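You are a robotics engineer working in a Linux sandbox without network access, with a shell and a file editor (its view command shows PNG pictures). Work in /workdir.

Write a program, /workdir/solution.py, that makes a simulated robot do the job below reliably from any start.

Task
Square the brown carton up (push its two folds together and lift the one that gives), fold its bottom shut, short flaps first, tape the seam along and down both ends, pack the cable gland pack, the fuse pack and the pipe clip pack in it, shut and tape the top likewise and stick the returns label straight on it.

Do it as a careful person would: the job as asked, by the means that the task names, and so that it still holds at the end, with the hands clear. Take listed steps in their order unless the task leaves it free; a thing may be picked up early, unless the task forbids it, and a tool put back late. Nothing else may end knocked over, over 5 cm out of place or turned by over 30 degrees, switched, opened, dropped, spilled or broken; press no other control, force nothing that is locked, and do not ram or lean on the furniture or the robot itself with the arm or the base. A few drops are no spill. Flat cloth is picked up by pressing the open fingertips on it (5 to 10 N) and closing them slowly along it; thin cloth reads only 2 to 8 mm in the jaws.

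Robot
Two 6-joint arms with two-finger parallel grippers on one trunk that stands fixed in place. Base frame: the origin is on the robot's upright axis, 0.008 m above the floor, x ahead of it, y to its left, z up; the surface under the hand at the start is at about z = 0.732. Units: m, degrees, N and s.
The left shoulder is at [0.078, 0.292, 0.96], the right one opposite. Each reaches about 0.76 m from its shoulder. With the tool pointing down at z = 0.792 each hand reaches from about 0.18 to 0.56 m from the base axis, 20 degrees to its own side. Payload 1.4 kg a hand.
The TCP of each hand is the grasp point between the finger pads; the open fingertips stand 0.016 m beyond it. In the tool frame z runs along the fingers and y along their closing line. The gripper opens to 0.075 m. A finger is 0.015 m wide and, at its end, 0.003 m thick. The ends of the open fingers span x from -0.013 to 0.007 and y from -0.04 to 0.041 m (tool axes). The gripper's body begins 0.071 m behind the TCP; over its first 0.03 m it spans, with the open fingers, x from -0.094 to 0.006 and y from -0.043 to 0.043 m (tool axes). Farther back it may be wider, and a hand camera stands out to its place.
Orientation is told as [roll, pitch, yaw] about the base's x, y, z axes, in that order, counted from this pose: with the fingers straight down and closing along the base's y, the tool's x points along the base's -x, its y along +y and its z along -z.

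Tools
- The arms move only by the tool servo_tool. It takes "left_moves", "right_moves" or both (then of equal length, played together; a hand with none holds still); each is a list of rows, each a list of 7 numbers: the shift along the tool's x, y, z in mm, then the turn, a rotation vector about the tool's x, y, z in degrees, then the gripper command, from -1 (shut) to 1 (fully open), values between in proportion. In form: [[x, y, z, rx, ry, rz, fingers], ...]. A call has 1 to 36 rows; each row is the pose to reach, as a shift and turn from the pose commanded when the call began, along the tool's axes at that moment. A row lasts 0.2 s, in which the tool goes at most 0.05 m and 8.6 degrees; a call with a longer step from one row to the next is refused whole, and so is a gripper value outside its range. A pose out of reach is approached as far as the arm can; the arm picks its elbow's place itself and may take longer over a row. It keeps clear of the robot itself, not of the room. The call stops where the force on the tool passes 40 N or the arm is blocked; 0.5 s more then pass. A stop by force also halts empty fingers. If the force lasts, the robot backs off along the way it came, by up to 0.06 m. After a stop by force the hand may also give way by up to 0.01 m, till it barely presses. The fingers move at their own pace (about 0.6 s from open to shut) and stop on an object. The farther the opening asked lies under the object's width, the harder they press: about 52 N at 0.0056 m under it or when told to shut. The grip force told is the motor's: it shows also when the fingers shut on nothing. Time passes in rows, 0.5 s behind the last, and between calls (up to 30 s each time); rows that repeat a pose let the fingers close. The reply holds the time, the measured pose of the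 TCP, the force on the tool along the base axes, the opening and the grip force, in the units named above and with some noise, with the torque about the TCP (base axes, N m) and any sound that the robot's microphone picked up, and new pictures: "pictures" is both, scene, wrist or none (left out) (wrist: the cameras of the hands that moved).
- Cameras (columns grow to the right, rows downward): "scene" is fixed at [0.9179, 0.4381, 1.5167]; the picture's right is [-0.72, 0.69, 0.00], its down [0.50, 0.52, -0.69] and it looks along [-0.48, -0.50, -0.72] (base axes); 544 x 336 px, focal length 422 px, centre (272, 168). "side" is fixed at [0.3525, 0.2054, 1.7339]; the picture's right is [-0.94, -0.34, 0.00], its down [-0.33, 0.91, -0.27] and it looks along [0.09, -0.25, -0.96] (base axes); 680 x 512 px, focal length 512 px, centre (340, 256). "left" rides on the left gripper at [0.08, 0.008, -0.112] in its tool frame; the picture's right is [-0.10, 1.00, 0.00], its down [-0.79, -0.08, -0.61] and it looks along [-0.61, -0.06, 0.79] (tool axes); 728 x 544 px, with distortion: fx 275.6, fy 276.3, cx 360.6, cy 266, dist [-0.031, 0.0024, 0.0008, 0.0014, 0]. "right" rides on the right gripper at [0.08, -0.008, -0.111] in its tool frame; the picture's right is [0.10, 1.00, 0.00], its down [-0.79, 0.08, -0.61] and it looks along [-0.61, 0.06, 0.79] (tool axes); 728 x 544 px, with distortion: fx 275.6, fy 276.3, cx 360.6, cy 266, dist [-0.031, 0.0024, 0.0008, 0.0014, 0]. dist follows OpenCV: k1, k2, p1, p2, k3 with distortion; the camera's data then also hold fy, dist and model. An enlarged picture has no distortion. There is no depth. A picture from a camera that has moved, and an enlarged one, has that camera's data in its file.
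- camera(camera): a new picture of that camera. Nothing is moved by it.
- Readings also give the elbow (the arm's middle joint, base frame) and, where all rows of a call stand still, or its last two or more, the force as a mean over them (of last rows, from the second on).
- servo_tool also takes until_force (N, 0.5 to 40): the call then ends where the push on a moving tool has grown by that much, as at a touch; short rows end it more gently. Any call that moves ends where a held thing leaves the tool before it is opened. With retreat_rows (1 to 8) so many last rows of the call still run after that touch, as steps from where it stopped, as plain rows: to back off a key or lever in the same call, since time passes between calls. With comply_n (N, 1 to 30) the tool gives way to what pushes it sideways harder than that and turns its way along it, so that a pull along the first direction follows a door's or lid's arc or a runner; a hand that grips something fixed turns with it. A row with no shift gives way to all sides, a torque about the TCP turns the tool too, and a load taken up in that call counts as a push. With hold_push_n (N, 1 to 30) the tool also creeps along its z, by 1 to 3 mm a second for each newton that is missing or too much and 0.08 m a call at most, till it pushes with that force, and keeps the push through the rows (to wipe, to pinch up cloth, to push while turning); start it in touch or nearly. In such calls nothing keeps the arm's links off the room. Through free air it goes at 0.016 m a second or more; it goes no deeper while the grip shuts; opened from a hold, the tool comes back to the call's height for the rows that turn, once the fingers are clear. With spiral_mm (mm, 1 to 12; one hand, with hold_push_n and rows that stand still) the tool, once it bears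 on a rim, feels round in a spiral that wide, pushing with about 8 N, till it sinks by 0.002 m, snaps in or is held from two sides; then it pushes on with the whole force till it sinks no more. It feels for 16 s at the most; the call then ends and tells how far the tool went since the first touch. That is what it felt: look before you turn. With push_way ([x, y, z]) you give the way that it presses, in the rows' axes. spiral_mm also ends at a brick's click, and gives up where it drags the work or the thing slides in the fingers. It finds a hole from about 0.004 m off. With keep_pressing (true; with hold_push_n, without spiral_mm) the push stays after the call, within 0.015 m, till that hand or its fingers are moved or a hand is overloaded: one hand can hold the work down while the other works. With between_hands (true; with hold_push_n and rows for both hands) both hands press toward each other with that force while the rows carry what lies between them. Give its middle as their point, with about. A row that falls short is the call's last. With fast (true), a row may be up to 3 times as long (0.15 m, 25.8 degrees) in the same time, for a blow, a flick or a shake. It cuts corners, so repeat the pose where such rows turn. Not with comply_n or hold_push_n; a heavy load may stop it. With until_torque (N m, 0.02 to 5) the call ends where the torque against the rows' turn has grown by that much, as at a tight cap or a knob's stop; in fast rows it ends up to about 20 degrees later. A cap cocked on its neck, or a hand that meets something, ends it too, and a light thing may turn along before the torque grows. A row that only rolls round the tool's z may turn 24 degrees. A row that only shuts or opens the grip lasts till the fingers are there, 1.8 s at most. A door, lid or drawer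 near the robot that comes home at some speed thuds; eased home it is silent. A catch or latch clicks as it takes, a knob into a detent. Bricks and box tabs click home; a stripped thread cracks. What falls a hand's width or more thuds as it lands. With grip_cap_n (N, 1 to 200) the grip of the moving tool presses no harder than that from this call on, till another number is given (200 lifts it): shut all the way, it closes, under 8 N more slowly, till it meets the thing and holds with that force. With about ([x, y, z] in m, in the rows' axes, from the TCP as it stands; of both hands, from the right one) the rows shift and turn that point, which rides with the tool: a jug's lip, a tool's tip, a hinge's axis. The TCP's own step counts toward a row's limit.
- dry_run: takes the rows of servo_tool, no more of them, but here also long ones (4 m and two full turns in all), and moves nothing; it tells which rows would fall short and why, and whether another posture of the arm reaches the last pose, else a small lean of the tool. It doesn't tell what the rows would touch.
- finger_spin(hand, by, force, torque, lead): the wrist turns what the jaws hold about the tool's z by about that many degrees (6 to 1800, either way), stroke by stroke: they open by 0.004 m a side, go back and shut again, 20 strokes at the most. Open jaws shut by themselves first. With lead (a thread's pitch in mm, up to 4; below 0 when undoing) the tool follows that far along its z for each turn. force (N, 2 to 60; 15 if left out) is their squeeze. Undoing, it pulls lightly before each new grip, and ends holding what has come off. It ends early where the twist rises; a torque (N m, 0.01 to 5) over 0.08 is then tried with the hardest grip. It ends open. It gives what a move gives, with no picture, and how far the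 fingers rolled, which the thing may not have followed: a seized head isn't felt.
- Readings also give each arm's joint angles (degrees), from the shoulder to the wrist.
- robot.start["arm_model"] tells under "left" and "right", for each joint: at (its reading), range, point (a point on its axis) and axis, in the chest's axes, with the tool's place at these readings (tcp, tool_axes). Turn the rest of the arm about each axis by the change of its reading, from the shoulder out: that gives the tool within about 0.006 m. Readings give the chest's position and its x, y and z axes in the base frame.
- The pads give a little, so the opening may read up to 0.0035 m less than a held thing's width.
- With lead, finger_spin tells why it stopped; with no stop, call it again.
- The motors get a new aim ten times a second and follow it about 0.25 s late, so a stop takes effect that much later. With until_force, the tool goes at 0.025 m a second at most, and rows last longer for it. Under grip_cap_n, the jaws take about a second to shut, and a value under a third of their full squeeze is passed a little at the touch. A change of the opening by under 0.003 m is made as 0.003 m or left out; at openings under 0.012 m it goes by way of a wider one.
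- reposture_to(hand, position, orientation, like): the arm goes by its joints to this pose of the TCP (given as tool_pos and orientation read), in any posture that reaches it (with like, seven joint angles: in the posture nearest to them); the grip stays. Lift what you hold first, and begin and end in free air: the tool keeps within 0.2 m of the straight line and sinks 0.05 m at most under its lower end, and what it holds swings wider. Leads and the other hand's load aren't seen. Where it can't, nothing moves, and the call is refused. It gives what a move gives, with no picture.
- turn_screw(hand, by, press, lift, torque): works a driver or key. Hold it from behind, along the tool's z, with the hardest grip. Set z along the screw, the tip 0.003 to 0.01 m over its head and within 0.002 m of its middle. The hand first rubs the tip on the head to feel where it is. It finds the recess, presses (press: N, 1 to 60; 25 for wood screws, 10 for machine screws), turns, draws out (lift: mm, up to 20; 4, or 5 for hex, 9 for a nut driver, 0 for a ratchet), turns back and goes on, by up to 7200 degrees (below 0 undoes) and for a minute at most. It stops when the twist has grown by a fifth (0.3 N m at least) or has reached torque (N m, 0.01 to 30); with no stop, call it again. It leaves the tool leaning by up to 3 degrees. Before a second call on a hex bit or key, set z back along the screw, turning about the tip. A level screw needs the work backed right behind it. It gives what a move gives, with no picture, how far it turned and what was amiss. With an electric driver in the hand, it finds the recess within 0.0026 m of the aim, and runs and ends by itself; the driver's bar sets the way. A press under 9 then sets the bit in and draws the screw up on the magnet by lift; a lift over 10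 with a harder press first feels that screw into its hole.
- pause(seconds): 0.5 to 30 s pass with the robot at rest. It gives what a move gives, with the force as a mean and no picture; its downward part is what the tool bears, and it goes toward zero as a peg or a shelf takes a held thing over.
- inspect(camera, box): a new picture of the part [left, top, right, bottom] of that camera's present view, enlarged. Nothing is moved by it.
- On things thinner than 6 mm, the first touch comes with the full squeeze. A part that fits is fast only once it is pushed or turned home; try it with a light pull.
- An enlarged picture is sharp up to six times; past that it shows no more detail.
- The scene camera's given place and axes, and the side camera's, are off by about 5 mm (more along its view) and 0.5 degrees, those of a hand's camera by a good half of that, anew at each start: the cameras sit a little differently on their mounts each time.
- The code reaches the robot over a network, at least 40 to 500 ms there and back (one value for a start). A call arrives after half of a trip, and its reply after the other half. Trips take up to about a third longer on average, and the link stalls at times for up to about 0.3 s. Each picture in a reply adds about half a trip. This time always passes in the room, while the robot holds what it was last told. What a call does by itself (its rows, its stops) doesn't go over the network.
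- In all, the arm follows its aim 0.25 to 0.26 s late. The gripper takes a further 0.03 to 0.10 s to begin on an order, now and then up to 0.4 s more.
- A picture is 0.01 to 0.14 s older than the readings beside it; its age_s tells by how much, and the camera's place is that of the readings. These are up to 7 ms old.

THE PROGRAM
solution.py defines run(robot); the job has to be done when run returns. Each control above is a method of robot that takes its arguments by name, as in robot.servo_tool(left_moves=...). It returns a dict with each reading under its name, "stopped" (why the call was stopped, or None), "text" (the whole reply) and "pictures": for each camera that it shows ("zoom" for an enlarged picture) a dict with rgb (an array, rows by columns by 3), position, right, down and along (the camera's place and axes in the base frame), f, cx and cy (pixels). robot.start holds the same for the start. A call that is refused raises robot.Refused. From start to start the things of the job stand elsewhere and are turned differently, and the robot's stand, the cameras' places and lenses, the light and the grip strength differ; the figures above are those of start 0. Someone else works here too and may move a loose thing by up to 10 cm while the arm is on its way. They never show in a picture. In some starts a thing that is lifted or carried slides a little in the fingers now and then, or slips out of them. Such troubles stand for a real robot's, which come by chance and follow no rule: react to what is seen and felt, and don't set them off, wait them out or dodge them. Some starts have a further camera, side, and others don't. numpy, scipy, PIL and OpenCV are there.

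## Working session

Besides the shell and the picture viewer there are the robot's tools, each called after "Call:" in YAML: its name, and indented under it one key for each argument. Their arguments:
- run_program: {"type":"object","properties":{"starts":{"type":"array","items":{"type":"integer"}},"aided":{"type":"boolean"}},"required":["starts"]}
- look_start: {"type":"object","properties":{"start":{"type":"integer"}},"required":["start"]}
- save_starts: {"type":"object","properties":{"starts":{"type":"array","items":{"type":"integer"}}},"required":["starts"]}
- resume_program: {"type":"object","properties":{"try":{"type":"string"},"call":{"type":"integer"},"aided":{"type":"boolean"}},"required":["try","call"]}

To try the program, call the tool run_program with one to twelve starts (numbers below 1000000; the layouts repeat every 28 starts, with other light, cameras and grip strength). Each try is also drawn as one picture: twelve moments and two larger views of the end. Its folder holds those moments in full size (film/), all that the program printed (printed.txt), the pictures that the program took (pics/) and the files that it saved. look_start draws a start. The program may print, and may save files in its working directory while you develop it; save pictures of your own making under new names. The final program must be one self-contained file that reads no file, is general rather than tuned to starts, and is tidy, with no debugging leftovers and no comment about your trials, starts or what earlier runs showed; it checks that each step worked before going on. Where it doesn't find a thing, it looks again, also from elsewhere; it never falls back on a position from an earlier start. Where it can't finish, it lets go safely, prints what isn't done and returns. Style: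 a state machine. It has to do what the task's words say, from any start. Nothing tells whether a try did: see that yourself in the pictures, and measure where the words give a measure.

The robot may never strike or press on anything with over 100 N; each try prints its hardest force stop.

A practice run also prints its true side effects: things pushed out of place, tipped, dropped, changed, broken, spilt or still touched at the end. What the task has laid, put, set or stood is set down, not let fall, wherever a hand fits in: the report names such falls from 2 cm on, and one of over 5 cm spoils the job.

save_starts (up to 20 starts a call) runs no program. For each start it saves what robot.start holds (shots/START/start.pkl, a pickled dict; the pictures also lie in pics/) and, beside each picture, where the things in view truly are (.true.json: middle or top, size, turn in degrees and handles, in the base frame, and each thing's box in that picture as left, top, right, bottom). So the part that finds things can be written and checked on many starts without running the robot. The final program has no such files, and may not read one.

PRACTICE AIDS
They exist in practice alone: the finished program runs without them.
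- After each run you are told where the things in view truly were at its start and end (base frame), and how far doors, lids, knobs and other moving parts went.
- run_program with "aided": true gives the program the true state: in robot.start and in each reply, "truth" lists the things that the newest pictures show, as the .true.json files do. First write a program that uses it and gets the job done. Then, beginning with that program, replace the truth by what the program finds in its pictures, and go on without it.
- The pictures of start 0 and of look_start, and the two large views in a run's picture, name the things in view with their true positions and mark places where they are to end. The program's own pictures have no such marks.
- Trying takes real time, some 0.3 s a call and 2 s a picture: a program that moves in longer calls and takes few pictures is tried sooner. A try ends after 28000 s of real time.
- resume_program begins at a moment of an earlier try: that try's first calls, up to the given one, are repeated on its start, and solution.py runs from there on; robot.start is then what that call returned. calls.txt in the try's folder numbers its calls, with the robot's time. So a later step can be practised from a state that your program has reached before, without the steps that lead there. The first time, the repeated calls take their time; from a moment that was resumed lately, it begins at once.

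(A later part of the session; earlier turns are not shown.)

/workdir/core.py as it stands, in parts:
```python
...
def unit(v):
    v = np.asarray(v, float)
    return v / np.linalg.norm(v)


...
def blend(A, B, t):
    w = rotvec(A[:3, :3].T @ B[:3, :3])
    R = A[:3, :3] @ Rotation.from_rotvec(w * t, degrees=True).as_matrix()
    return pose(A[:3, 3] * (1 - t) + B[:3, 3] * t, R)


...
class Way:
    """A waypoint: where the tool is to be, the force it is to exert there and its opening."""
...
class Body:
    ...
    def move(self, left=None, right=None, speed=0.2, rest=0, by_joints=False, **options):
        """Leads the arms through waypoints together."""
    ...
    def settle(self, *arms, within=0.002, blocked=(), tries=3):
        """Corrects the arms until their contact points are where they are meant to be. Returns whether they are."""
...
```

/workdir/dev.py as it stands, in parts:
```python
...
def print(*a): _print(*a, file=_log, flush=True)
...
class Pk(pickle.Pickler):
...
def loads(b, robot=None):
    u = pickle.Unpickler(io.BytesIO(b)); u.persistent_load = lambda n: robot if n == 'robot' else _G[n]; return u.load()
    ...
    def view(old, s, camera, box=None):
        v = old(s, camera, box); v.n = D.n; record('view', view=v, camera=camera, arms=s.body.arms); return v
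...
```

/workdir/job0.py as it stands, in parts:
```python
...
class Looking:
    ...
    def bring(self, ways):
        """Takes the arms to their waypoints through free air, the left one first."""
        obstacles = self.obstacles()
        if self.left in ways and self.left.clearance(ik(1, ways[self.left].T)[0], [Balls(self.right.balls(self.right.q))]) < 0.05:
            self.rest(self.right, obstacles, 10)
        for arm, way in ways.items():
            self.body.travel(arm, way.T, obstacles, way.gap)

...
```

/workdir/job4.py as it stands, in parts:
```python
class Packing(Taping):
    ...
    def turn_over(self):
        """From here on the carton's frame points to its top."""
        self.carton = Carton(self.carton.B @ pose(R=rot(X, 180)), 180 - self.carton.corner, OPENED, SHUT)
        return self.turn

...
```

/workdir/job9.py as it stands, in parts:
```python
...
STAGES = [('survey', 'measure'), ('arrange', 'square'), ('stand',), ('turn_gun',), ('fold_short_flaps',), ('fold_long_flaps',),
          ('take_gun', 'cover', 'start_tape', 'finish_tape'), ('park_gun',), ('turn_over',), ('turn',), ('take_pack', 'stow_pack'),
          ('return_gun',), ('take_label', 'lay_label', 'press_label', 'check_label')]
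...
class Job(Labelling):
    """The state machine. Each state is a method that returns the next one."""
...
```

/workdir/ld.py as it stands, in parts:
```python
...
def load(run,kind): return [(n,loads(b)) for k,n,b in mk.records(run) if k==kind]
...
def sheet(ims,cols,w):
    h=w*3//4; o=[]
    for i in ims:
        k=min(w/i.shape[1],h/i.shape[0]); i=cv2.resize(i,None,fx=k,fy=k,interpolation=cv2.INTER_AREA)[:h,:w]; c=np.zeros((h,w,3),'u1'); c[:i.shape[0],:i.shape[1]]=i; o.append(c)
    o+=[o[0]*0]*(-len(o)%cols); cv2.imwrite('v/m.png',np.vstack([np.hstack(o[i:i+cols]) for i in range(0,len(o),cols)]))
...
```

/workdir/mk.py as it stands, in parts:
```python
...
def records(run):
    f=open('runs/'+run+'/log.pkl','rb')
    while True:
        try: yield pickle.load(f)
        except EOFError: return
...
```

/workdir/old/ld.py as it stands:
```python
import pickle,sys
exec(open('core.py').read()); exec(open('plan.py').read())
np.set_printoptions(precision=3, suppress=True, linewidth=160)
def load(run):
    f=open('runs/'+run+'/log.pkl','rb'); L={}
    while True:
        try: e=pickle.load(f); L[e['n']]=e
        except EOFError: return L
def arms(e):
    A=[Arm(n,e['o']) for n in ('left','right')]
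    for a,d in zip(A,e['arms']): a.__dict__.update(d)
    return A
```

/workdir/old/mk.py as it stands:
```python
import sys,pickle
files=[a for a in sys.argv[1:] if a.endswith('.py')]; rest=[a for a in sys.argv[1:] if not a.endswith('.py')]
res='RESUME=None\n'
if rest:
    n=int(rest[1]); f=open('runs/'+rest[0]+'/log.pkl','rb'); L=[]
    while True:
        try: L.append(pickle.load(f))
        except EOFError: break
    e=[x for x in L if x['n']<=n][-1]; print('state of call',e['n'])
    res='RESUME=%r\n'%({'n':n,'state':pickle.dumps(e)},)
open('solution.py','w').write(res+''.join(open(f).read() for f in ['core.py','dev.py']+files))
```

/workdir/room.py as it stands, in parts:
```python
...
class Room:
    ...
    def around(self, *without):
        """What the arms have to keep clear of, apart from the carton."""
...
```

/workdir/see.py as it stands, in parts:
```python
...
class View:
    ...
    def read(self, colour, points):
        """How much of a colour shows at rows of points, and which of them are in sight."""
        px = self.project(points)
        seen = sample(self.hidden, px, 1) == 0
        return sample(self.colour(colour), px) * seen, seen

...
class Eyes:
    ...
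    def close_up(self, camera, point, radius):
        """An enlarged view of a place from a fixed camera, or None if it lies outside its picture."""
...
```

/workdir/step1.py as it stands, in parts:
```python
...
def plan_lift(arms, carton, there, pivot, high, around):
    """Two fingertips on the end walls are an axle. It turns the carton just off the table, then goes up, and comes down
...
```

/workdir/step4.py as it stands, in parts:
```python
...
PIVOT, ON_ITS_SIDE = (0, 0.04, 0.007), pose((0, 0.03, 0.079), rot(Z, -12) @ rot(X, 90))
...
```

View /workdir/v/m.png

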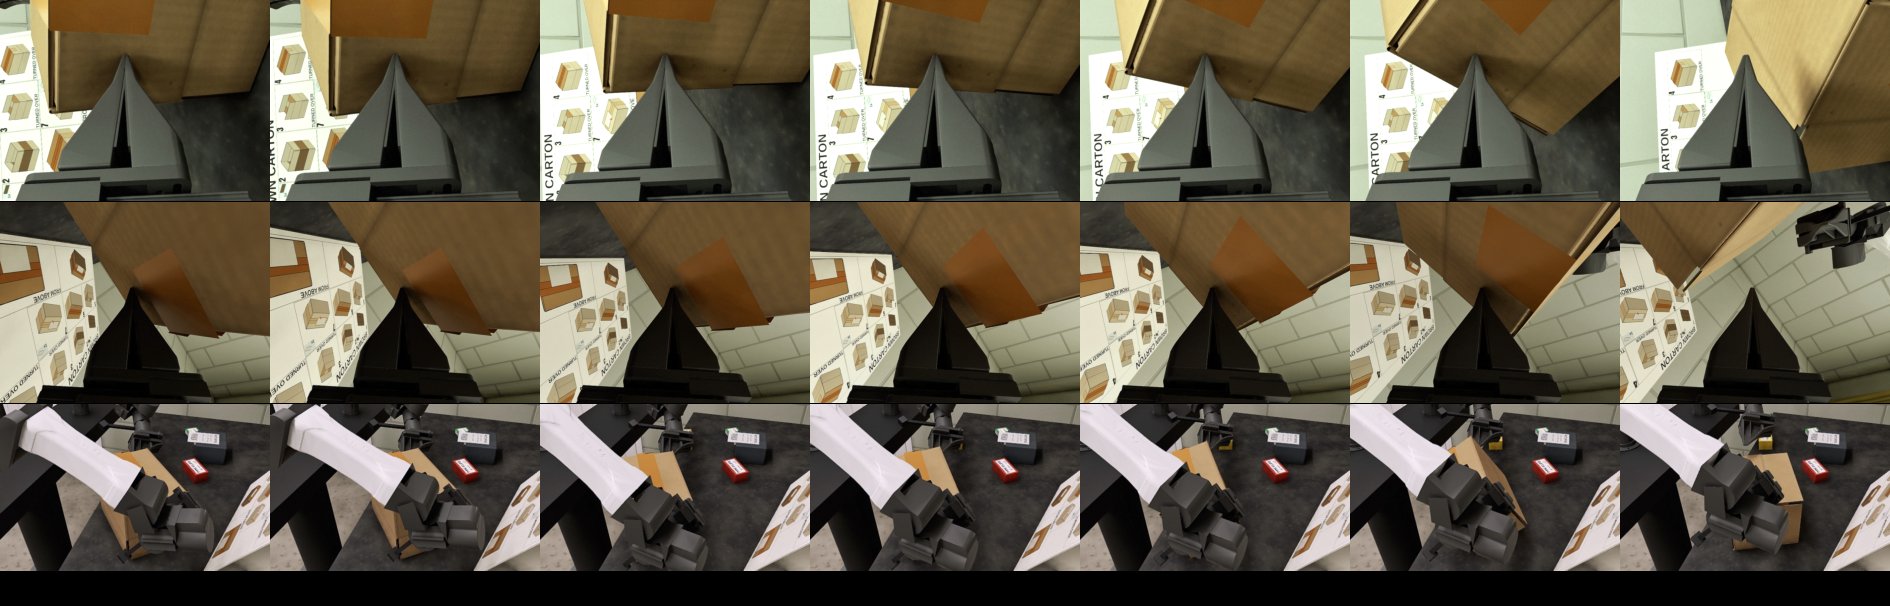

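```bash
cd /workdir && cat slips.py | head -20; for r in 144_start105 148_start416 148_start417 148_start411 148_start410 144_start100; do echo $r $(grep -h '~ [0-9]* hold' runs/$r/log.txt | sed -E "s/~ ([0-9]+) hold \('([^']*)'.*/\1:\2/; s/~ ([0-9]+) hold False.*/\1:-/"); done; sed -n '1,60p' plan.py
```

```text
import re,glob,sys
for f in sorted(glob.glob('runs/*/log.txt')):
    run=f.split('/')[1]
    if int(run[:3])<int(sys.argv[1]): continue
    out=[];n=0;st=''
    for l in open(f):
        if l[0]=='=': st=l.split()[2]
        m=re.match(r"~ (\d+) hold (.*)",l)
        if m:
            n+=1
            v=re.match(r"\('(-?\d+),(-?\d+),(-?\d+)'",m[2])
            if not v or max(abs(int(x)) for x in v.groups())>7: out.append(f"{st}@{m[1]}:{v and ','.join(v.groups())} t{l.strip().split()[-1][:-1]}")
        if 'left the tool' in l and st!='fold_long_flaps': out.append(f"{st}@{l.split()[1]}:LEFT")
        if 'slipped from' in l: out.append(f"{st}@{l.split()[1]}:LOST")
    if n: print(run.replace('start',''),n,' '.join(out)[:330])
144_start105 185:0,0,0 187:0,0,0 290:-1,0,-6 309:2,0,-0 358:-2,0,-0 445:-0,0,-0 448:0,0,0 473:2,0,4 476:0,0,0 507:2,0,-1 510:0,0,-1 622:-2,0,-2 642:1,0,-1 692:-0,0,-1 711:0,0,0 713:0,0,0
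148_start416 62:1,0,2 64:-1,0,-1 83:1,0,-0 85:0,0,-0 164:0,0,0 166:0,0,0 272:1,0,-5 292:-0,0,0 354:-0,0,0 448:-3,0,1 451:2,0,0 481:1,0,-1 484:0,0,-0 517:-4,0,-1 520:1,0,-0
148_start417 63:3,0,4 65:-0,-0,-1 90:1,-0,-2 92:0,0,-0 157:0,0,0 159:0,0,0 265:1,0,-3
148_start411 63:-0,0,1 65:-4,0,-4 82:-0,0,-1 84:0,0,-1 154:0,0,0 156:0,0,0 262:-1,0,-0 281:-1,0,-6 332:-4,0,-5 399:2,0,-1 402:-1,0,-0 430:2,0,-0 433:-2,0,-2 462:-1,0,1 465:-1,0,-1
148_start410 65:-0,-0,-1 67:0,0,0 134:0,0,0 136:0,0,0 263:-0,0,-5 282:0,0,0 331:-0,0,-0 395:-2,0,-1 398:0,0,0 426:-2,-0,0 429:0,0,-0 454:-3,0,-1 457:0,0,0
144_start100 71:-1,0,-3 73:-1,0,0 151:0,0,0 153:0,0,0 255:-2,0,-2 275:-0,0,0 327:0,0,-1 412:3,0,-2 415:0,0,0 441:-2,0,1 444:-1,0,-1 471:1,0,1 474:-0,0,0 580:-1,0,-3 599:-1,0,0 650:0,0,-0 668:0,0,0 670:0,0,0


# ---------------------------------------------------------------- choosing how to hold the tool

ATTITUDES = np.array([rot(Z, az) @ rot(Y, -lean) @ rot(Z, spin - az) @ DOWN for lean in range(0, 91, 10)
                      for az in np.linspace(0, 360, max(1, round(36 * sin(lean))), endpoint=False)
                      for spin in range(0, 360, 15)])


def at(points, R, contact=TIP):
    """Tool poses, one for each attitude and point, that bring the contact to the points."""
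    points = np.reshape(points, (-1, 3))
    T = np.zeros(R.shape[:-2] + (len(points), 4, 4))
    T[..., :3, :3] = R[..., None, :, :]
    T[..., :3, 3] = points - (R @ contact)[..., None, :]
    T[..., 3, 3] = 1
    return T


class Options:
    """Sequences of poses by which an arm could do a step, rated by how well they keep from the arm's
    limits and from the obstacles, which are given for each pose. The fingers' ends may touch things."""

    def __init__(self, arm, poses, obstacles, gaps=0.0, cost=0.0, most=400, touch=True):
        poses = np.asarray(poses)
        free = arm.leeway(poses).min(1)
        cost = cost + 3 * np.exp(-free.clip(0) / 7)
        order = np.array([k for k in np.argsort(cost) if free[k] > 3], int)
        if len(order) > most:
            order = order[(np.linspace(0, 1, most) ** 2 * (len(order) - most)).astype(int) + np.arange(most)]
        if not len(order):
            raise Setback('the %s arm cannot reach' % arm.name)
        q = ik(arm.sign, poses[order])[0]
        balls = np.stack([arm.balls(q[:, k], g) for k, g in enumerate(np.broadcast_to(gaps, q.shape[1]))], 1)
        rest = np.delete(balls, [0, 1, 10, 11], -2) if touch else balls
        wanted = np.linalg.norm(rest[0, 0, :, :3] - app(poses[order[0], 0], TIP), axis=-1)
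        wanted = np.clip(0.3 * wanted, 0.005 if touch else 0.02, 0.03)
        room = np.min([(o.distance(rest[:, k, :, :3]) - rest[:, k, :, 3]) / wanted
                       for k, some in enumerate(obstacles) for o in some + TRUNK], (0, 2))
        fits = room > -0.1
        if not fits.any():
            raise Setback('the %s arm has no room' % arm.name)
        self.poses, self.balls = poses[order][fits], balls[fits]
        self.cost = (cost[order] + 3 * np.exp(-3 * room))[fits]
        self.rating = np.full(len(poses), np.inf)
        self.rating[order[fits]] = self.cost

    def beside(self, balls):
        """The costs with the other arm's balls, given for each pose, in the way."""
        room = np.min([(Balls(theirs).distance(mine[..., :3]) - mine[..., 3]).min(1)
                       for mine, theirs in zip(np.swapaxes(self.balls, 0, 1), cycle(balls))], 0)
        return self.cost + 4 * np.exp(-room / 0.015), room

    def best(self, balls=None):
        cost, room = (self.cost, np.ones(len(self.cost))) if balls is None else self.beside(balls)
        k = cost.argmin()
        if room[k] < 0.004:
            raise Setback('the arms would be in each other\'s way')
        return Plan(self.poses[k], self.balls[k], cost[k])
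```

```bash
cd /workdir; sed -n '60,148p' plan.py; python3 - <<'E'
exec(open('ld.py').read())
for run,ns in (('150_start105',(375,383,395)),('149_start105',(379,381)),('148_start416',(375,377,378)),('148_start411',(355,357,358)),('144_start95',())):
  for k,n,b in mk.records(run):
    if k=='move' and n in ns:
        e=loads(b); T=e['truth']; c=lambda s:np.array(T['brown carton'+s]['centre'])
        m=(c('')+c(' back wall'))/2; x=unit(m-c(' left wall')); y=unit(c('')-c(' back wall')); nrm=unit(x-y*(x@y)); l,r=e['arms']
        print(run,n,'normal in tool axes: left',nrm@l.T[:3,:3],'right',-nrm@r.T[:3,:3], [round(np.degrees(np.arctan2(*(s*nrm@a.T[:3,[0,2]])))) for s,a in ((1,l),(-1,r))])
E
```

```text
Plan = namedtuple('Plan', 'poses balls cost')


def together(a, b):
    """The best plans for two arms that go through their poses side by side."""
    found = []
    for i in {0, a.beside(b.balls[b.cost.argmin()])[0].argmin()}:
        for _ in range(2):
            j = b.beside(a.balls[i])[0].argmin()
            cost = a.beside(b.balls[j])[0]
            i = cost.argmin()
        found.append((cost[i] + b.cost[j], j))
    j = min(found)[1]
    return a.best(b.balls[j]), Plan(b.poses[j], b.balls[j], b.cost[j])


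def leaning(toward, within):
    """The attitudes whose fingers point within an angle of a direction, and a cost for how far they are off it."""
    along = ATTITUDES[:, :, 2] @ unit(toward)
    return ATTITUDES[along > cos(within)], 1 - along[along > cos(within)]


def gripping(toward, within):
    """Those of them in which the fingertips grip a face in that direction. Their edge on the camera's side is slippery."""
    R, off = leaning(toward, within)
    x, _, z = (toward @ R).T
    grips = (x < 0.55 * z) & (x > -0.8 * z)
    return R[grips], off[grips]


# ---------------------------------------------------------------- the carton

LENGTH, WIDTH, FLAP, BOARD, SLOT = 0.22, 0.15, 0.075, 0.004, 0.006
FLAT, OPENED, SHUT = 2, (0, 0, 0, 0), (90, 90, 90, 90)      # angles: of the corners at first, and of the flaps


def cuboid(size, middle=(0, 0, 0)):
    return np.array([(x, y, z) for x in (-0.5, 0.5) for y in (-0.5, 0.5) for z in (-0.5, 0.5)]) * size + middle


def flap_frame(B, side, angle=0.0, corner=90.0):
    """The frame of an upper flap: origin on its hinge, z toward its edge, x out of its outer face. B is the
    carton's frame, with x along the seam toward the right. Sides count from there: 0 and 2 are the short ones."""
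    if side % 2:
        hinge = pose((0.075 * cos(corner), 0.075 * sin(corner), 0.0505), rot(Z, 90))
    else:
        hinge = pose((0.11, 0, 0.047), rot(Z, corner - 90))
    return B @ np.diag([-1, -1, 1, 1] if side > 1 else [1] * 4) @ hinge @ pose((BOARD / 2, 0, 0), rot(Y, -angle))


def carton_pieces(B, upper=OPENED, lower=OPENED, corner=90.0):
    """The corners of the walls and flaps."""
    pieces = []
    for side in range(4):
        span, height = (LENGTH, 0.101) if side % 2 else (WIDTH, 0.094)
        pieces.append(app(flap_frame(B, side, 0, corner), cuboid((BOARD, span, height), (0, 0, -height / 2))))
        flap = cuboid((BOARD, span - SLOT, FLAP), (0, 0, FLAP / 2))
        pieces.append(app(flap_frame(B, side, upper[side], corner), flap))
        pieces.append(app(flap_frame(B @ np.diag([1, 1, -1, 1]), side, lower[side], corner), flap))
    return pieces


def carton_blocks(B, angles=OPENED):
    """Walls and upper flaps of the standing carton. A flap whose angle is None is left out."""
    blocks = []
    for side, angle in enumerate(angles):
        span = LENGTH if side % 2 else WIDTH
        blocks.append(Block(flap_frame(B, side), (BOARD, span, 0.175), (0, 0, -0.0875)))
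        if angle is not None:
            blocks.append(Block(flap_frame(B, side, angle), (BOARD, span, FLAP), (0, 0, FLAP / 2)))
    return blocks


def rim(length, width, z=0.0):
    """Points all round a rectangle."""
    t = np.linspace(-0.5, 0.5, 9)
    return np.array([p for a in t for b in (-0.5, 0.5) for p in ((a * length, b * width, z), (b * length, a * width, z))])


def spacing(poses, points, obstacles):
    """How far the points of a thing keep from the obstacles at each of its poses."""
    placed = np.swapaxes(poses[..., :3, :3] @ points.T, -1, -2) + poses[..., None, :3, 3]
    return np.min([o.distance(placed).min(-1) for o in obstacles], 0)


def places(xs, ys, yaws, z):
    return np.array([pose((x, y, z), R) for R in [rot(Z, yaw) for yaw in yaws] for x in xs for y in ys])
150_start105 375 normal in tool axes: left [-0.121 -0.403  0.907] right [0.299 0.708 0.64 ] [-8, 25]
150_start105 383 normal in tool axes: left [ 0.031 -0.335  0.942] right [0.169 0.629 0.759] [2, 13]
150_start105 395 normal in tool axes: left [ 0.016 -0.328  0.944] right [0.164 0.646 0.745] [1, 12]
149_start105 379 normal in tool axes: left [-0.323  0.173  0.931] right [0.318 0.727 0.608] [-19, 28]
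149_start105 381 normal in tool axes: left [-0.319 -0.048  0.947] right [0.16  0.644 0.748] [-19, 12]
148_start416 375 normal in tool axes: left [-0.125  0.372  0.92 ] right [ 0.269 -0.798  0.54 ] [-8, 27]
148_start416 377 normal in tool axes: left [-0.295  0.147  0.944] right [ 0.325 -0.586  0.742] [-17, 24]
148_start416 378 normal in tool axes: left [-0.296  0.077  0.952] right [ 0.339 -0.543  0.768] [-17, 24]
148_start411 355 normal in tool axes: left [-0.123  0.533  0.837] right [0.357 0.743 0.566] [-8, 32]
148_start411 357 normal in tool axes: left [-0.275  0.395  0.876] right [0.206 0.667 0.716] [-17, 16]
148_start411 358 normal in tool axes: left [-0.345  0.422  0.838] right [0.242 0.6   0.762] [-22, 18]
```

```bash
cd /workdir && cat > x1.py <<'E'

def exp(self):
    self.turn_over()
    body, carton = self.body, self.carton
    there=self.work @ ON_ITS_SIDE
    path, plans = plan_lift(body.arms, carton, there, PIVOT, self.room.z + 0.187, self.room.around())
    def lead(k, squeeze, lift=0.0, speed=0.06,t=1):
        body.move(*(Way(blend(plan.poses[k-1],plan.poses[k],t), arm.sign * squeeze * path[k][:3, 0] + lift * Z) for arm, plan in zip(body.arms, plans)), speed=speed)
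    def snap():
        self.eyes.view('left',[230,170,500,400]); self.eyes.view('right',[180,100,560,420]); self.eyes.close_up('scene',carton.B[:3,3],0.22)
    self.bring({arm: Way(plan.poses[0], gap=0) for arm, plan in zip(body.arms, plans)})
    body.settle(*body.arms)
    S=11
    for squeeze in (0, 3, S): lead(1, squeeze)
    snap()
    for k in (2, 3): lead(k, S, 0.5, 0.04); snap()
    for t in (.5,.7,.85,1): lead(4, S, 0.5, 0.04,t); snap()
    lead(5,S,0.5,0.04)
Job.exp=exp; STAGES.append(('exp',))
E
python3 mk.py 144_start105 turn as=exp x1.py
```

```text
resume 144_start105 367
```

Call:
resume_program:
  try: "144_start105"
  call: 367
  aided: true

```text
start 105: the program ran to its end; ended at 562 s after 34 calls; force stops 0; side effects: pk carton right is still touched; pk carton left is still touched; picture: runs/151_start105/film.png
truly, at the start (base frame, m): brown carton middle [0.396, -0.005, 0.733], turned -69.0 degrees; cable gland pack middle [0.306, 0.358, 0.752], turned -68.0 degrees; brown carton inside top [0.354, -0.021, 0.81], turned -69.0 degrees; fuse pack middle [0.484, 0.485, 0.742], turned -54.0 degrees; pipe clip pack middle [0.546, 0.209, 0.751], turned 132.0 degrees; returns label middle [0.544, 0.347, 0.807], turned -82.0 degrees; brown carton left bottom flap middle [0.304, -0.003, 0.74], turned to 0.0 degrees (shut 90.0, open 0.0); brown carton front bottom flap middle [0.313, -0.037, 0.733], turned to 0.0 degrees (shut 90.0, open 0.0); brown carton left wall middle [0.383, 0.028, 0.74], turned to 2.0 degrees (shut 90.0, open 0.0); brown carton back bottom flap middle [0.368, -0.177, 0.743], turned to 0.0 degrees (shut 90.0, open 0.0); brown carton left top flap middle [0.462, 0.058, 0.74], turned to 0.0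 degrees (shut 90.0, open 0.0); brown carton back wall middle [0.45, -0.145, 0.743], turned to 178.0 degrees (shut 90.0, open 0.0); brown carton front top flap middle [0.479, 0.027, 0.733], turned to 0.0 degrees (shut 90.0, open 0.0); brown carton right bottom flap middle [0.384, -0.208, 0.736], turned to -0.0 degrees (shut 90.0, open 0.0); brown carton right wall middle [0.463, -0.178, 0.736], turned to 2.0 degrees (shut 90.0, open 0.0); brown carton back top flap middle [0.533, -0.113, 0.743], turned to 0.0 degrees (shut 90.0, open 0.0)
truly, at the end (base frame, m): brown carton middle [0.45, -0.089, 0.929], turned -61.0 degrees; cable gland pack middle [0.306, 0.358, 0.752], turned -68.0 degrees; brown carton inside top [0.524, -0.047, 0.903], turned -61.0 degrees; fuse pack middle [0.484, 0.485, 0.742], turned -54.0 degrees; pipe clip pack middle [0.546, 0.209, 0.751], turned 132.0 degrees; returns label middle [0.544, 0.347, 0.807], turned -82.0 degrees; brown carton left wall middle [0.443, 0.033, 0.878], turned to 87.4 degrees (shut 90.0, open 0.0); brown carton right wall middle [0.55, -0.163, 0.868], turned to 87.4 degrees (shut 90.0, open 0.0); brown carton right top flap middle [0.494, -0.189, 0.81], turned to 1.9 degrees (shut 90.0, open 0.0); brown carton left bottom flap middle [0.491, 0.014, 0.909], turned to 89.9 degrees (shut 90.0, open 0.0); brown carton left top flap middle [0.388, 0.006, 0.819], turned to 0.0 degrees (shut 90.0, open 0.0); brown carton right bottom flap middle [0.563, -0.114, 0.9], turned to 89.9 degrees (shut 90.0, open 0.0); brown carton front bottom flap middle [0.505, -0.059, 0.936], turned to 90.2 degrees (shut 90.0, open 0.0); brown carton front top flap middle [0.393, -0.117, 0.867], turned to 1.5 degrees (shut 90.0, open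 0.0); brown carton back bottom flap middle [0.554, -0.038, 0.879], turned to 90.2 degrees (shut 90.0, open 0.0); brown carton back wall middle [0.543, -0.04, 0.817], turned to 92.6 degrees (shut 90.0, open 0.0)
truly, parts that move: brown carton left bottom flap turns from 90 (shut) to 0 (open) degrees: 0 at the start, 0 to 90 on the way, 89.9 at the end; brown carton front bottom flap turns from 90 (shut) to 0 (open) degrees: 0 at the start, 0 to 90.3 on the way, 90.2 at the end; brown carton left wall turns from 90 (shut) to 0 (open) degrees: 2 at the start, 2 to 87.4 on the way, 87.4 at the end; brown carton back bottom flap turns from 90 (shut) to 0 (open) degrees: 0 at the start, 0 to 90.3 on the way, 90.2 at the end; brown carton left top flap turns from 90 (shut) to 0 (open) degrees: 0 at the start, 0 to 0 on the way, 0 at the end; brown carton back wall turns from 90 (shut) to 0 (open) degrees: 178 at the start, 92.6 to 178 on the way, 92.6 at the end; brown carton front top flap turns from 90 (shut) to 0 (open) degrees: 0 at the start, 0 to 1.8 on the way, 1.5 at the end; brown carton right bottom flap turns from 90 (shut) to 0 (open) degrees: -0 at the start, -0 to 90 on the way, 89.9 at the end
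```

```bash
cd /workdir && S='s/wall [0-9]+ //; s/[a-z]+bf=-?[0-9]+ ?//g; s/ g 0//g' W=170 ./lg 151_105 370 420 "settle"; python3 - <<'E'
exec(open('ld.py').read())
V=[e['view'].rgb.clip(0,255).astype('u1')[...,::-1] for n,e in load('151_start105','view')]
sheet(V[0::3]+V[1::3],7,270)
E
```

```text
  371 lead l 329,-30,855 e -1,-2,-0 F 1,-1,-1 | r 503,-187,857 e 1,-2,-4 F -0,0,-0 # @446,-85,858 y-43 t90 
  372 lead l 330,-29,856 e 0,-1,-0 F 3,-3,-1 | r 501,-186,857 e -0,-1,-4 F -2,2,-0 # @446,-85,858 y-43 t90 
  373 lead l 332,-29,855 e 2,-1,-0 F 7,-6,1 | r 499,-184,858 e -2,1,-3 F -8,7,0 # @443,-86,858 y-42 t90 
  377 lead l 333,-31,864 e 3,-3,6 F 6,-5,2 | r 500,-185,859 e -1,0,-5 F -9,7,1 # @444,-88,860 y-42 t91 
  381 lead l 364,4,874 e 4,-7,15 F 3,-5,2 | r 489,-182,858 e 1,-1,-6 F -6,9,1 # @460,-76,866 y-56 t90 
  385 lead l 368,4,914 e 7,-7,23 F 6,-10,-2 | r 489,-183,890 e 1,-1,-7 F -7,9,1 # @462,-76,889 y-57 t109 
  389 lead l 369,3,932 e 8,-8,28 F 7,-10,-2 | r 488,-183,900 e 0,-1,-9 F -7,9,2 # @459,-76,897 y-57 t119 
  393 lead l 371,2,945 e 10,-10,31 F 5,-8,-1 | r 488,-184,908 e 0,-3,-12 F -7,9,2 # @457,-78,902 y-57 t127 
  397 lead l 371,2,956 e 10,-9,33 F 5,-9,-2 | r 488,-184,918 e -0,-3,-11 F -7,9,2 # @456,-78,912 y-57 t128 
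  401 lead l 416,27,901 e 27,-3,46 F 4,-10,-3 | r 521,-170,862 e 4,-6,2 F -5,12,-1 # rtf=2 @497,-64,873 y-61 t137 
Not done: pack the cable gland pack, pack the fuse pack, pack the pipe clip pack, fold the top, tape the top, put the tape gun back, stick the label on straight.
= end 401 34s rtf=2 @497,-64,873 y-61 t137
```

View /workdir/v/m.png

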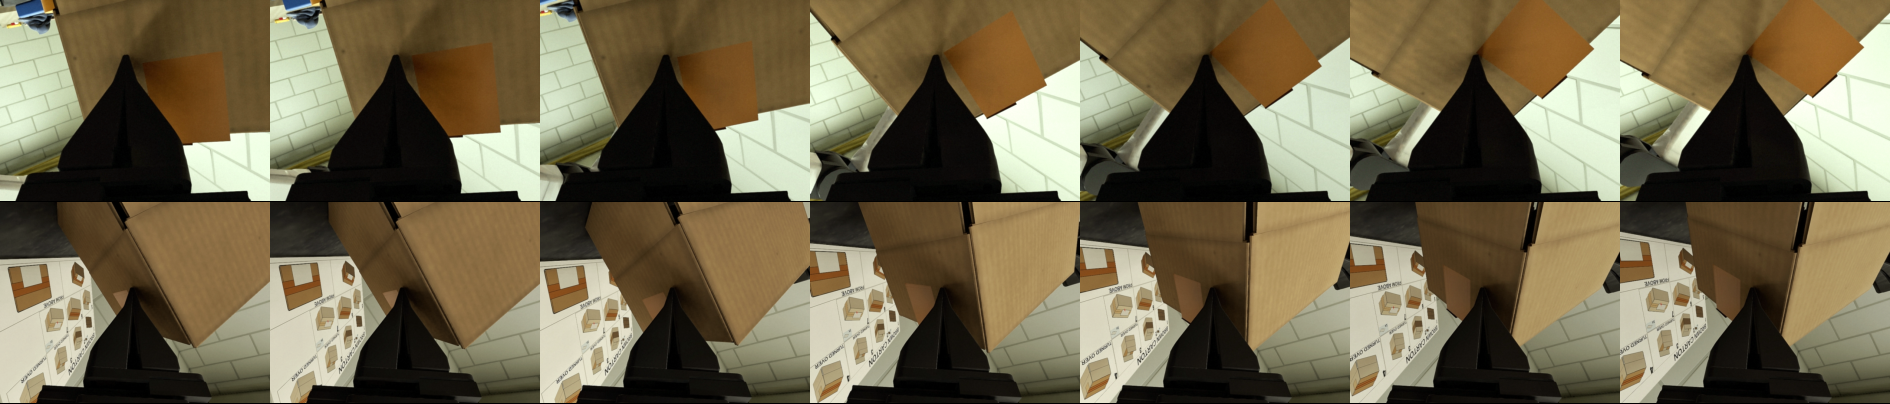

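```bash
cd /workdir && wc -l core.py plan.py see.py room.py step?.py job?.py dev.py && cat job0.py
```

```text
   490 core.py
   148 plan.py
   260 see.py
   313 room.py
   245 step1.py
   103 step2.py
    97 step3.py
    39 step4.py
    32 step5.py
   304 job0.py
   179 job1.py
    92 job2.py
   138 job3.py
    76 job4.py
    76 job5.py
   105 job9.py
   115 dev.py
  2812 total


# ---------------------------------------------------------------- the job

LENS, AXIS, GAZE = np.array([0.08, 0, -0.112]), unit([-0.61, 0, 0.79]), unit([-0.36, 0, 0.93])
REST = np.array([0, -8, 98, 76, 90, 0.0])


class Looking:
    """Finding things, and the first two states of the job."""

    def __init__(self, robot):
        self.body = Body(robot)
        self.left, self.right = self.body.arms
        self.eyes = Eyes(self.body)
        self.room, self.done, self.setbacks, self.torn = Room(), set(), Counter(), False
        self.carton = self.work = self.home = self.park = None

    def lookouts(self, arm, point, distances, obstacles, steep=0.55, most=400):
        """Poses from which an arm's camera looks down at a point."""
        R = ATTITUDES[(ATTITUDES @ GAZE)[:, 2] < -steep]
        poses = np.concatenate([at(point, R, LENS + d * GAZE) for d in distances])
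        poses = poses[ik(arm.sign, poses[:, 0])[0][:, 1] > -20]
        far = np.abs(ik(arm.sign, poses[:, 0])[0] - arm.q).mean(1)
        other = self.body.other(arm)
        return Options(arm, poses, [obstacles + [Balls(other.balls(other.q))]], arm.gap, far / most * 10, most, touch=False)

    def rest(self, arm, obstacles, swing=0):
        self.body.travel(arm, fk(arm.sign, REST + [swing, 0, 0, 0, 0, 0])[0], obstacles, 0)

    def withdraw(self, arm):
        """An arm stops pressing, draws back and goes to rest."""
        self.body.go(arm, [arm.goal, way_out(arm)], speed=0.06)
        self.rest(arm, self.obstacles())

    def survey(self):
        """Finds the flat carton and the leaflet roughly."""
        room, eyes = self.room, self.eyes
        air = [Block(pose((0.5, 0, room.z)), (2, 3, 0.24))]
        for swing in (10, -25):
            for arm in self.body.arms[::-1]:
                self.rest(arm, air, swing)
            views = {camera: eyes.view(camera) for camera in eyes.tones}
            for view in views.values():
                view.balance()
            found = [thing.candidates(list(views.values()), room.z, thing.region) for thing in (room.flat, room.leaflet)]
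            if all(some and some[0][0] > 0.2 for some in found):
                room.flat.T, room.leaflet.T = (place(some[0][1], room.z) for some in found)
                eyes.tones = {camera: view.balance(app(room.flat.T, cuboid((0.3, 0.18, 0)))) for camera, view in views.items()}
                return self.measure
        raise Setback('the carton is not to be seen')

    def measure(self):
        """Calibrates arms and cameras on the flat carton and finds everything else in the same pictures."""
        room, body, eyes = self.room, self.body, self.eyes
        middle = room.flat.T[:3, 3]
        air = [Block(pose((0.5, 0, room.z)), (2, 3, 0.19)),
               Block(room.leaflet.T @ SLANT, (0.48, 0.14, 0.36), (0, 0.04, 0.17))]
        shots = [Shot(camera, pose(), eyes.view(camera)) for camera in eyes.fixed]
        for arm in body.arms:
            options = self.lookouts(arm, middle, (0.28, 0.34, 0.41), air, most=4000)
            poses = options.poses[options.cost < options.cost.min() + 0.9, 0]
            q, chosen = ik(arm.sign, poses)[0], [0]
            while len(chosen) < 9:
                chosen.append(cdist(q / q.std(0), q[chosen] / q.std(0)).min(1).argmax())
            while chosen:
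                with suppress(Setback):
                    body.travel(arm, poses[chosen.pop(np.abs(q[chosen] - arm.q).max(1).argmin())], air, 0)
                    shots.append(Shot(arm.name, arm.told, eyes.view(arm.name)))
            for swing in (15, -20):
                self.rest(arm, air, swing)
                shots.append(Shot(arm.name, arm.told, eyes.view(arm.name)))
        errors, mounts, x = calibrate(shots, room.flat.pieces, [*middle[:2], heading(room.flat.T[:, 0]), room.z])
        for arm in body.arms:
            arm.calibrate(*errors[arm.name])
        eyes.mounts = mounts
        views, room.z = [shot.view for shot in shots], x[3]

        def slots(T):
            points = np.array([[(x, y, 0.012) for x in np.linspace(-0.039, -0.031, 9)] for y in (-0.11, -0.08, 0.08, 0.11)])
            readings = [view.read('light', app(T, points)) for view in views]
            return np.mean(np.concatenate([np.ptp(light, axis=1)[seen.all(1)] for light, seen in readings]))

        room.flat.T = max((place(x + [0, 0, turn, 0], room.z) for turn in (0, 180)), key=slots)
        room.find_edge(views)
        room.leaflet.find(views, room.z, 0.2)
        for thing in [room.gun, room.label] + room.packs:
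            if not thing.find(views, room.z, 0.4):
                self.seek(thing, air)
        return self.arrange

    def seek(self, thing, obstacles):
        """Looks from ever new places: where a thing was last, then all over its part of the table."""
        arm, views = self.right if thing is self.room.gun else self.left, []
        points = [] if thing.T is None else [app(thing.T, thing.middle)] * 2
        points += [app(self.room.edge, (x, arm.sign * y, 0)) for x, y in ((0.22, 0.35), (0.15, 0.4), (0.35, 0.3), (0.25, 0.55), (0.2, 0.1))]
        for point in points:
            with suppress(Setback):
                options = self.lookouts(arm, point, (0.3, 0.38, 0.47), obstacles, 0.7)
                lenses = options.poses[:, 0, :3] @ [*LENS, 1]
                known = sum(3 * np.exp(-np.linalg.norm(lenses - view.T[:3, 3], axis=1) / 0.1) for view in views)
                self.body.travel(arm, options.poses[(options.cost + known).argmin(), 0], obstacles, 0)
                views += self.unscreened([self.eyes.view(arm.name)], point)
                if thing.find(views if thing.fallen else views[-3:], self.room.z):
                    return
        raise Setback('the %s is not to be seen' % thing.name)

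    def glances(self, point, radius):
        """Views of a place from the fixed cameras and from the hands that face it and press on nothing."""
        views = self.eyes.close_ups(point, radius)
        for arm in self.body.arms:
            if unit(point - app(arm.T, LENS)) @ arm.T[:3, :3] @ AXIS > cos(55) and not arm.force.any():
                views.append(self.eyes.view(arm.name))
        return views

    def unscreened(self, views, point):
        """Hides the carton in those views in which it stands before a point."""
        for view in views:
            if self.carton and apart(view.T, self.carton.B)[0] < apart(view.T, pose(point))[0]:
                view.hidden |= view.mask(self.carton.pieces())
        return views

    def sight(self, thing):
        """Looks where a thing is now. Returns whether it is where it was before."""
        was, middle = thing.T, app(thing.T, thing.middle)
        if not thing.find(self.unscreened(self.glances(middle, 0.13 + thing.size.max() / 2), middle), self.room.z):
            self.seek(thing, self.obstacles())
        distance, angle = apart(was, thing.T)
        return distance < 0.015 and angle < 10

    def aim_at(self, arm, thing):
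        """Where a thing is for the hand that is about to take it, which its own camera tells best. None if it has been moved."""
        if thing.fallen:
            return thing.T
        share, T = thing.refine([self.eyes.view(arm.name)], thing.T[2, 3], spot_of(thing.T), 0.01)
        if share > 0.65 and np.less(apart(T, thing.T), [0.018, 10]).all():
            return T
        return thing.T if self.sight(thing) else None

    def obstacles(self, *without):
        return self.room.around(*without) + (self.carton.blocks() if self.carton else [self.room.flat.block()])

    def glimpse(self, loose=()):
        """Looks at the carton from where the cameras are. Returns whether it was made out."""
        views = self.glances(self.carton.B[:3, 3], 0.27)
        best = self.carton.find(views, loose)
        for other in [self.carton.at(B) for B in self.carton.others if best < 0.8]:
            share = other.find(views, loose)
            if share > best + 0.05:
                best, self.carton = share, other
        if best:
            self.carton.others, self.carton.sprung = [], False
        return best > 0

    def locate(self, loose=()):
        """Finds where the opened carton is, how square, and how its loose flaps stand."""
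        for arm in [None] + [arm for arm in self.body.arms if not arm.force.any() and not arm.weight]:
            if arm:
                self.look_at(arm, self.carton.B[:3, 3], (0.3, 0.36, 0.43))
            if self.glimpse(loose):
                return self.carton.B
        raise Setback('the carton is not as it should be')

    def fetch(self, arm, thing, planner):
        """Lifts a thing as the planner says, and returns where that has it go. If it slides in the fingers it is taken anew,
        and once also if it cannot be seen there."""
        body, load, unseen = self.body, thing.load, 0
        for _ in range(7):
            taken, held, spot = planner()
            body.travel(arm, backed(thing.T @ taken), self.obstacles(), load.gap)
            seen = self.aim_at(arm, thing)
            if seen is None:
                continue
            T = seen @ taken
            body.travel(arm, backed(T, 0.05), self.obstacles(), load.gap)
            body.settle(arm)
            body.go(arm, T, speed=0.06)
            if np.linalg.norm(arm.error()) < 0.012:
                if not self.ease(arm):
                    body.settle(arm, tries=1)
                if abs(body.grip(arm, 0, load.force) - load.width) < 0.005 + 0.006 * thing.fallen:
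                    thing.held = held
                    body.go(thing.burden(arm, held), shifted(T, 0.018 * Z), speed=0.08)
                    slid = self.feel(arm, thing)
                    unseen += slid is None
                    if unseen > 1 if slid is None else slid < load.slack:
                        return spot
                    if thing.held is not None:
                        body.go(arm, shifted(arm.goal, (thing.T - arm.T @ inv(thing.held))[2, 3] * Z), speed=0.05)
            self.release(arm, thing)
            self.sight(thing)
        raise Setback('the %s cannot be taken' % thing.name)

    def put(self, arm, thing, spot):
        """Carries what an arm holds to a spot, sets it down and lets go of it."""
        body = self.body
        body.travel(arm, shifted(spot @ thing.held, 0.025 * Z), self.obstacles())
        self.check_hold(arm, thing)
        body.go(arm, shifted(spot @ thing.held, 0.012 * Z), speed=0.1)
        body.settle(arm)
        body.go(arm, shifted(spot @ thing.held, -0.001 * Z), speed=0.04)
        self.release(arm, thing)
        thing.T = spot
        self.sight(thing)

    def bring(self, ways):
        """Takes the arms to their waypoints through free air, the left one first."""
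        obstacles = self.obstacles()
        if self.left in ways and self.left.clearance(ik(1, ways[self.left].T)[0], [Balls(self.right.balls(self.right.q))]) < 0.05:
            self.rest(self.right, obstacles, 10)
        for arm, way in ways.items():
            self.body.travel(arm, way.T, obstacles, way.gap)

    def slide(self, arms, path, points, around, force=6):
        """Fingertips press on top of a thing, at points of it, and lead it along a path."""
        body = self.body
        plans = dict(zip(arms, plan_slide(arms, path, points, around)))
        self.bring({arm: Way(shifted(plan.poses[0], 0.03 * Z), gap=0) for arm, plan in plans.items()})
        body.move(**{arm.name: [plan.poses[0], Way(plan.poses[0], -force * Z)] for arm, plan in plans.items()}, speed=0.05)
        body.move(**{arm.name: [Way(T, force * (0.75 * unit(T[:3, 3] - S[:3, 3]) - Z)) for S, T in zip(plan.poses, plan.poses[1:])]
                     for arm, plan in plans.items()}, speed=0.06)
        ends = {arm.name: shifted(arm.goal, arm.error()) for arm in arms}
        body.move(**{name: [Way(T, -4 * Z), T, shifted(T, 0.04 * Z)] for name, T in ends.items()}, speed=0.1)

    def draw(self, arm, thing, point, force):
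        path = plan_draw(arm, self.room, thing, self.obstacles(thing)[1:])
        self.slide([arm], path, [[point]], self.obstacles(thing), force)
        thing.T = path[-1]

    def put_aside(self, pack, claimed):
        """Moves a pack to within easy reach of the left hand and off the claimed points. One that lies too far for
        that hand is first handed over by the right one, or drawn nearer."""
        room = self.room

        def carry(arm, claim):
            self.put(arm, pack, self.fetch(arm, pack, lambda: plan_aside(arm, self.left, room, pack, self.work, claim, self.obstacles(pack))))

        if not in_reach(self.left, room, pack, pack_holds(pack)):
            if in_reach(self.right, room, pack, pack_holds(pack)):
                carry(self.right, [])
                self.rest(self.right, self.obstacles())
            else:
                self.draw(self.left, pack, pack.size[2] * Z, 6)
                self.look_at(self.left, pack.T[:3, 3], (0.25, 0.33))
                self.sight(pack)
        carry(self.left, [Balls(np.insert(claimed, 3, 0.01, 1))])

    def feel(self, arm, thing):
        """Looks how a thing lies in the hand, if it is still there. Returns how far it has slid, or None if that does not show."""
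        was, thing.held = thing.held, None
        arm.carry()
        if not arm.gap > 0.01 > arm.order:
            if app(arm.T, TIP)[2] > self.room.z + 0.05:
                thing.T, thing.fallen = place(spot_of(arm.T @ inv(was)), self.room.z), True
            return np.inf
        seen = thing.find_hold(self.eyes.view(arm.name), arm.T, was)
        thing.held = was if seen is None else seen
        thing.burden(arm, thing.held)
        return None if seen is None else apart(was, seen)[0]

    def prod(self, arm, plan, moved=bool):
        """A fingertip makes one stroke, unless its aim is found to have moved on the way there."""
        self.rest(self.body.other(arm), self.obstacles(), -20)
        self.body.travel(arm, plan.poses[0], self.obstacles(), 0)
        if not moved():
            self.body.settle(arm)
            self.body.go(arm, [*plan.poses[1:], plan.poses[0]], speed=0.04)
            self.rest(arm, self.obstacles())

    def ease(self, arm):
        """An arm that has come down on something sooner than expected stops leaning on it. Returns whether it had."""
        leans = arm.push()[2] < -7 and arm.error()[2] > 0.0015
        if leans:
            self.body.go(arm, shifted(arm.goal, arm.error()[2] * Z), speed=0.06)
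        return leans

    def release(self, arm, thing):
        arm.carry()
        thing.held = None
        self.body.go(arm, shifted(arm.goal, max(0, arm.error()[2] - 0.001) * Z))
        self.body.grip(arm, thing.load.gap)
        self.body.clear(arm)
        back = backed(arm.goal)
        self.body.go(arm, [back, shifted(back, max(0, self.room.z + thing.size[2] + 0.02 - app(back, TIP)[2]) * Z)], speed=0.1)
        self.body.clear(arm)

    def moved(self):
        """Whether the carton is seen to have been moved since the last look."""
        was = self.carton.B
        return self.glimpse() and apart(was, self.carton.B)[0] > 0.007

    def look_at(self, arm, point, distances, steep=0.55):
        obstacles = self.obstacles()
        self.body.travel(arm, self.lookouts(arm, point, distances, obstacles, steep).best().poses[0], obstacles)

    def stand_by(self, arm, blocks):
        """An arm goes to rest as near to the work as it can without being in the way of these blocks."""
        swing = next((swing for swing in (10, 0, -10, -20, -30) if arm.clearance(REST + [swing, 0, 0, 0, 0, 0], blocks, 0) > 0.06), -40)
        self.rest(arm, self.obstacles(), swing)

    def check_hold(self, arm, thing):
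        self.feel(arm, thing)
        if thing.held is None:
            raise Setback('the %s has slipped from the hand' % thing.name)
```

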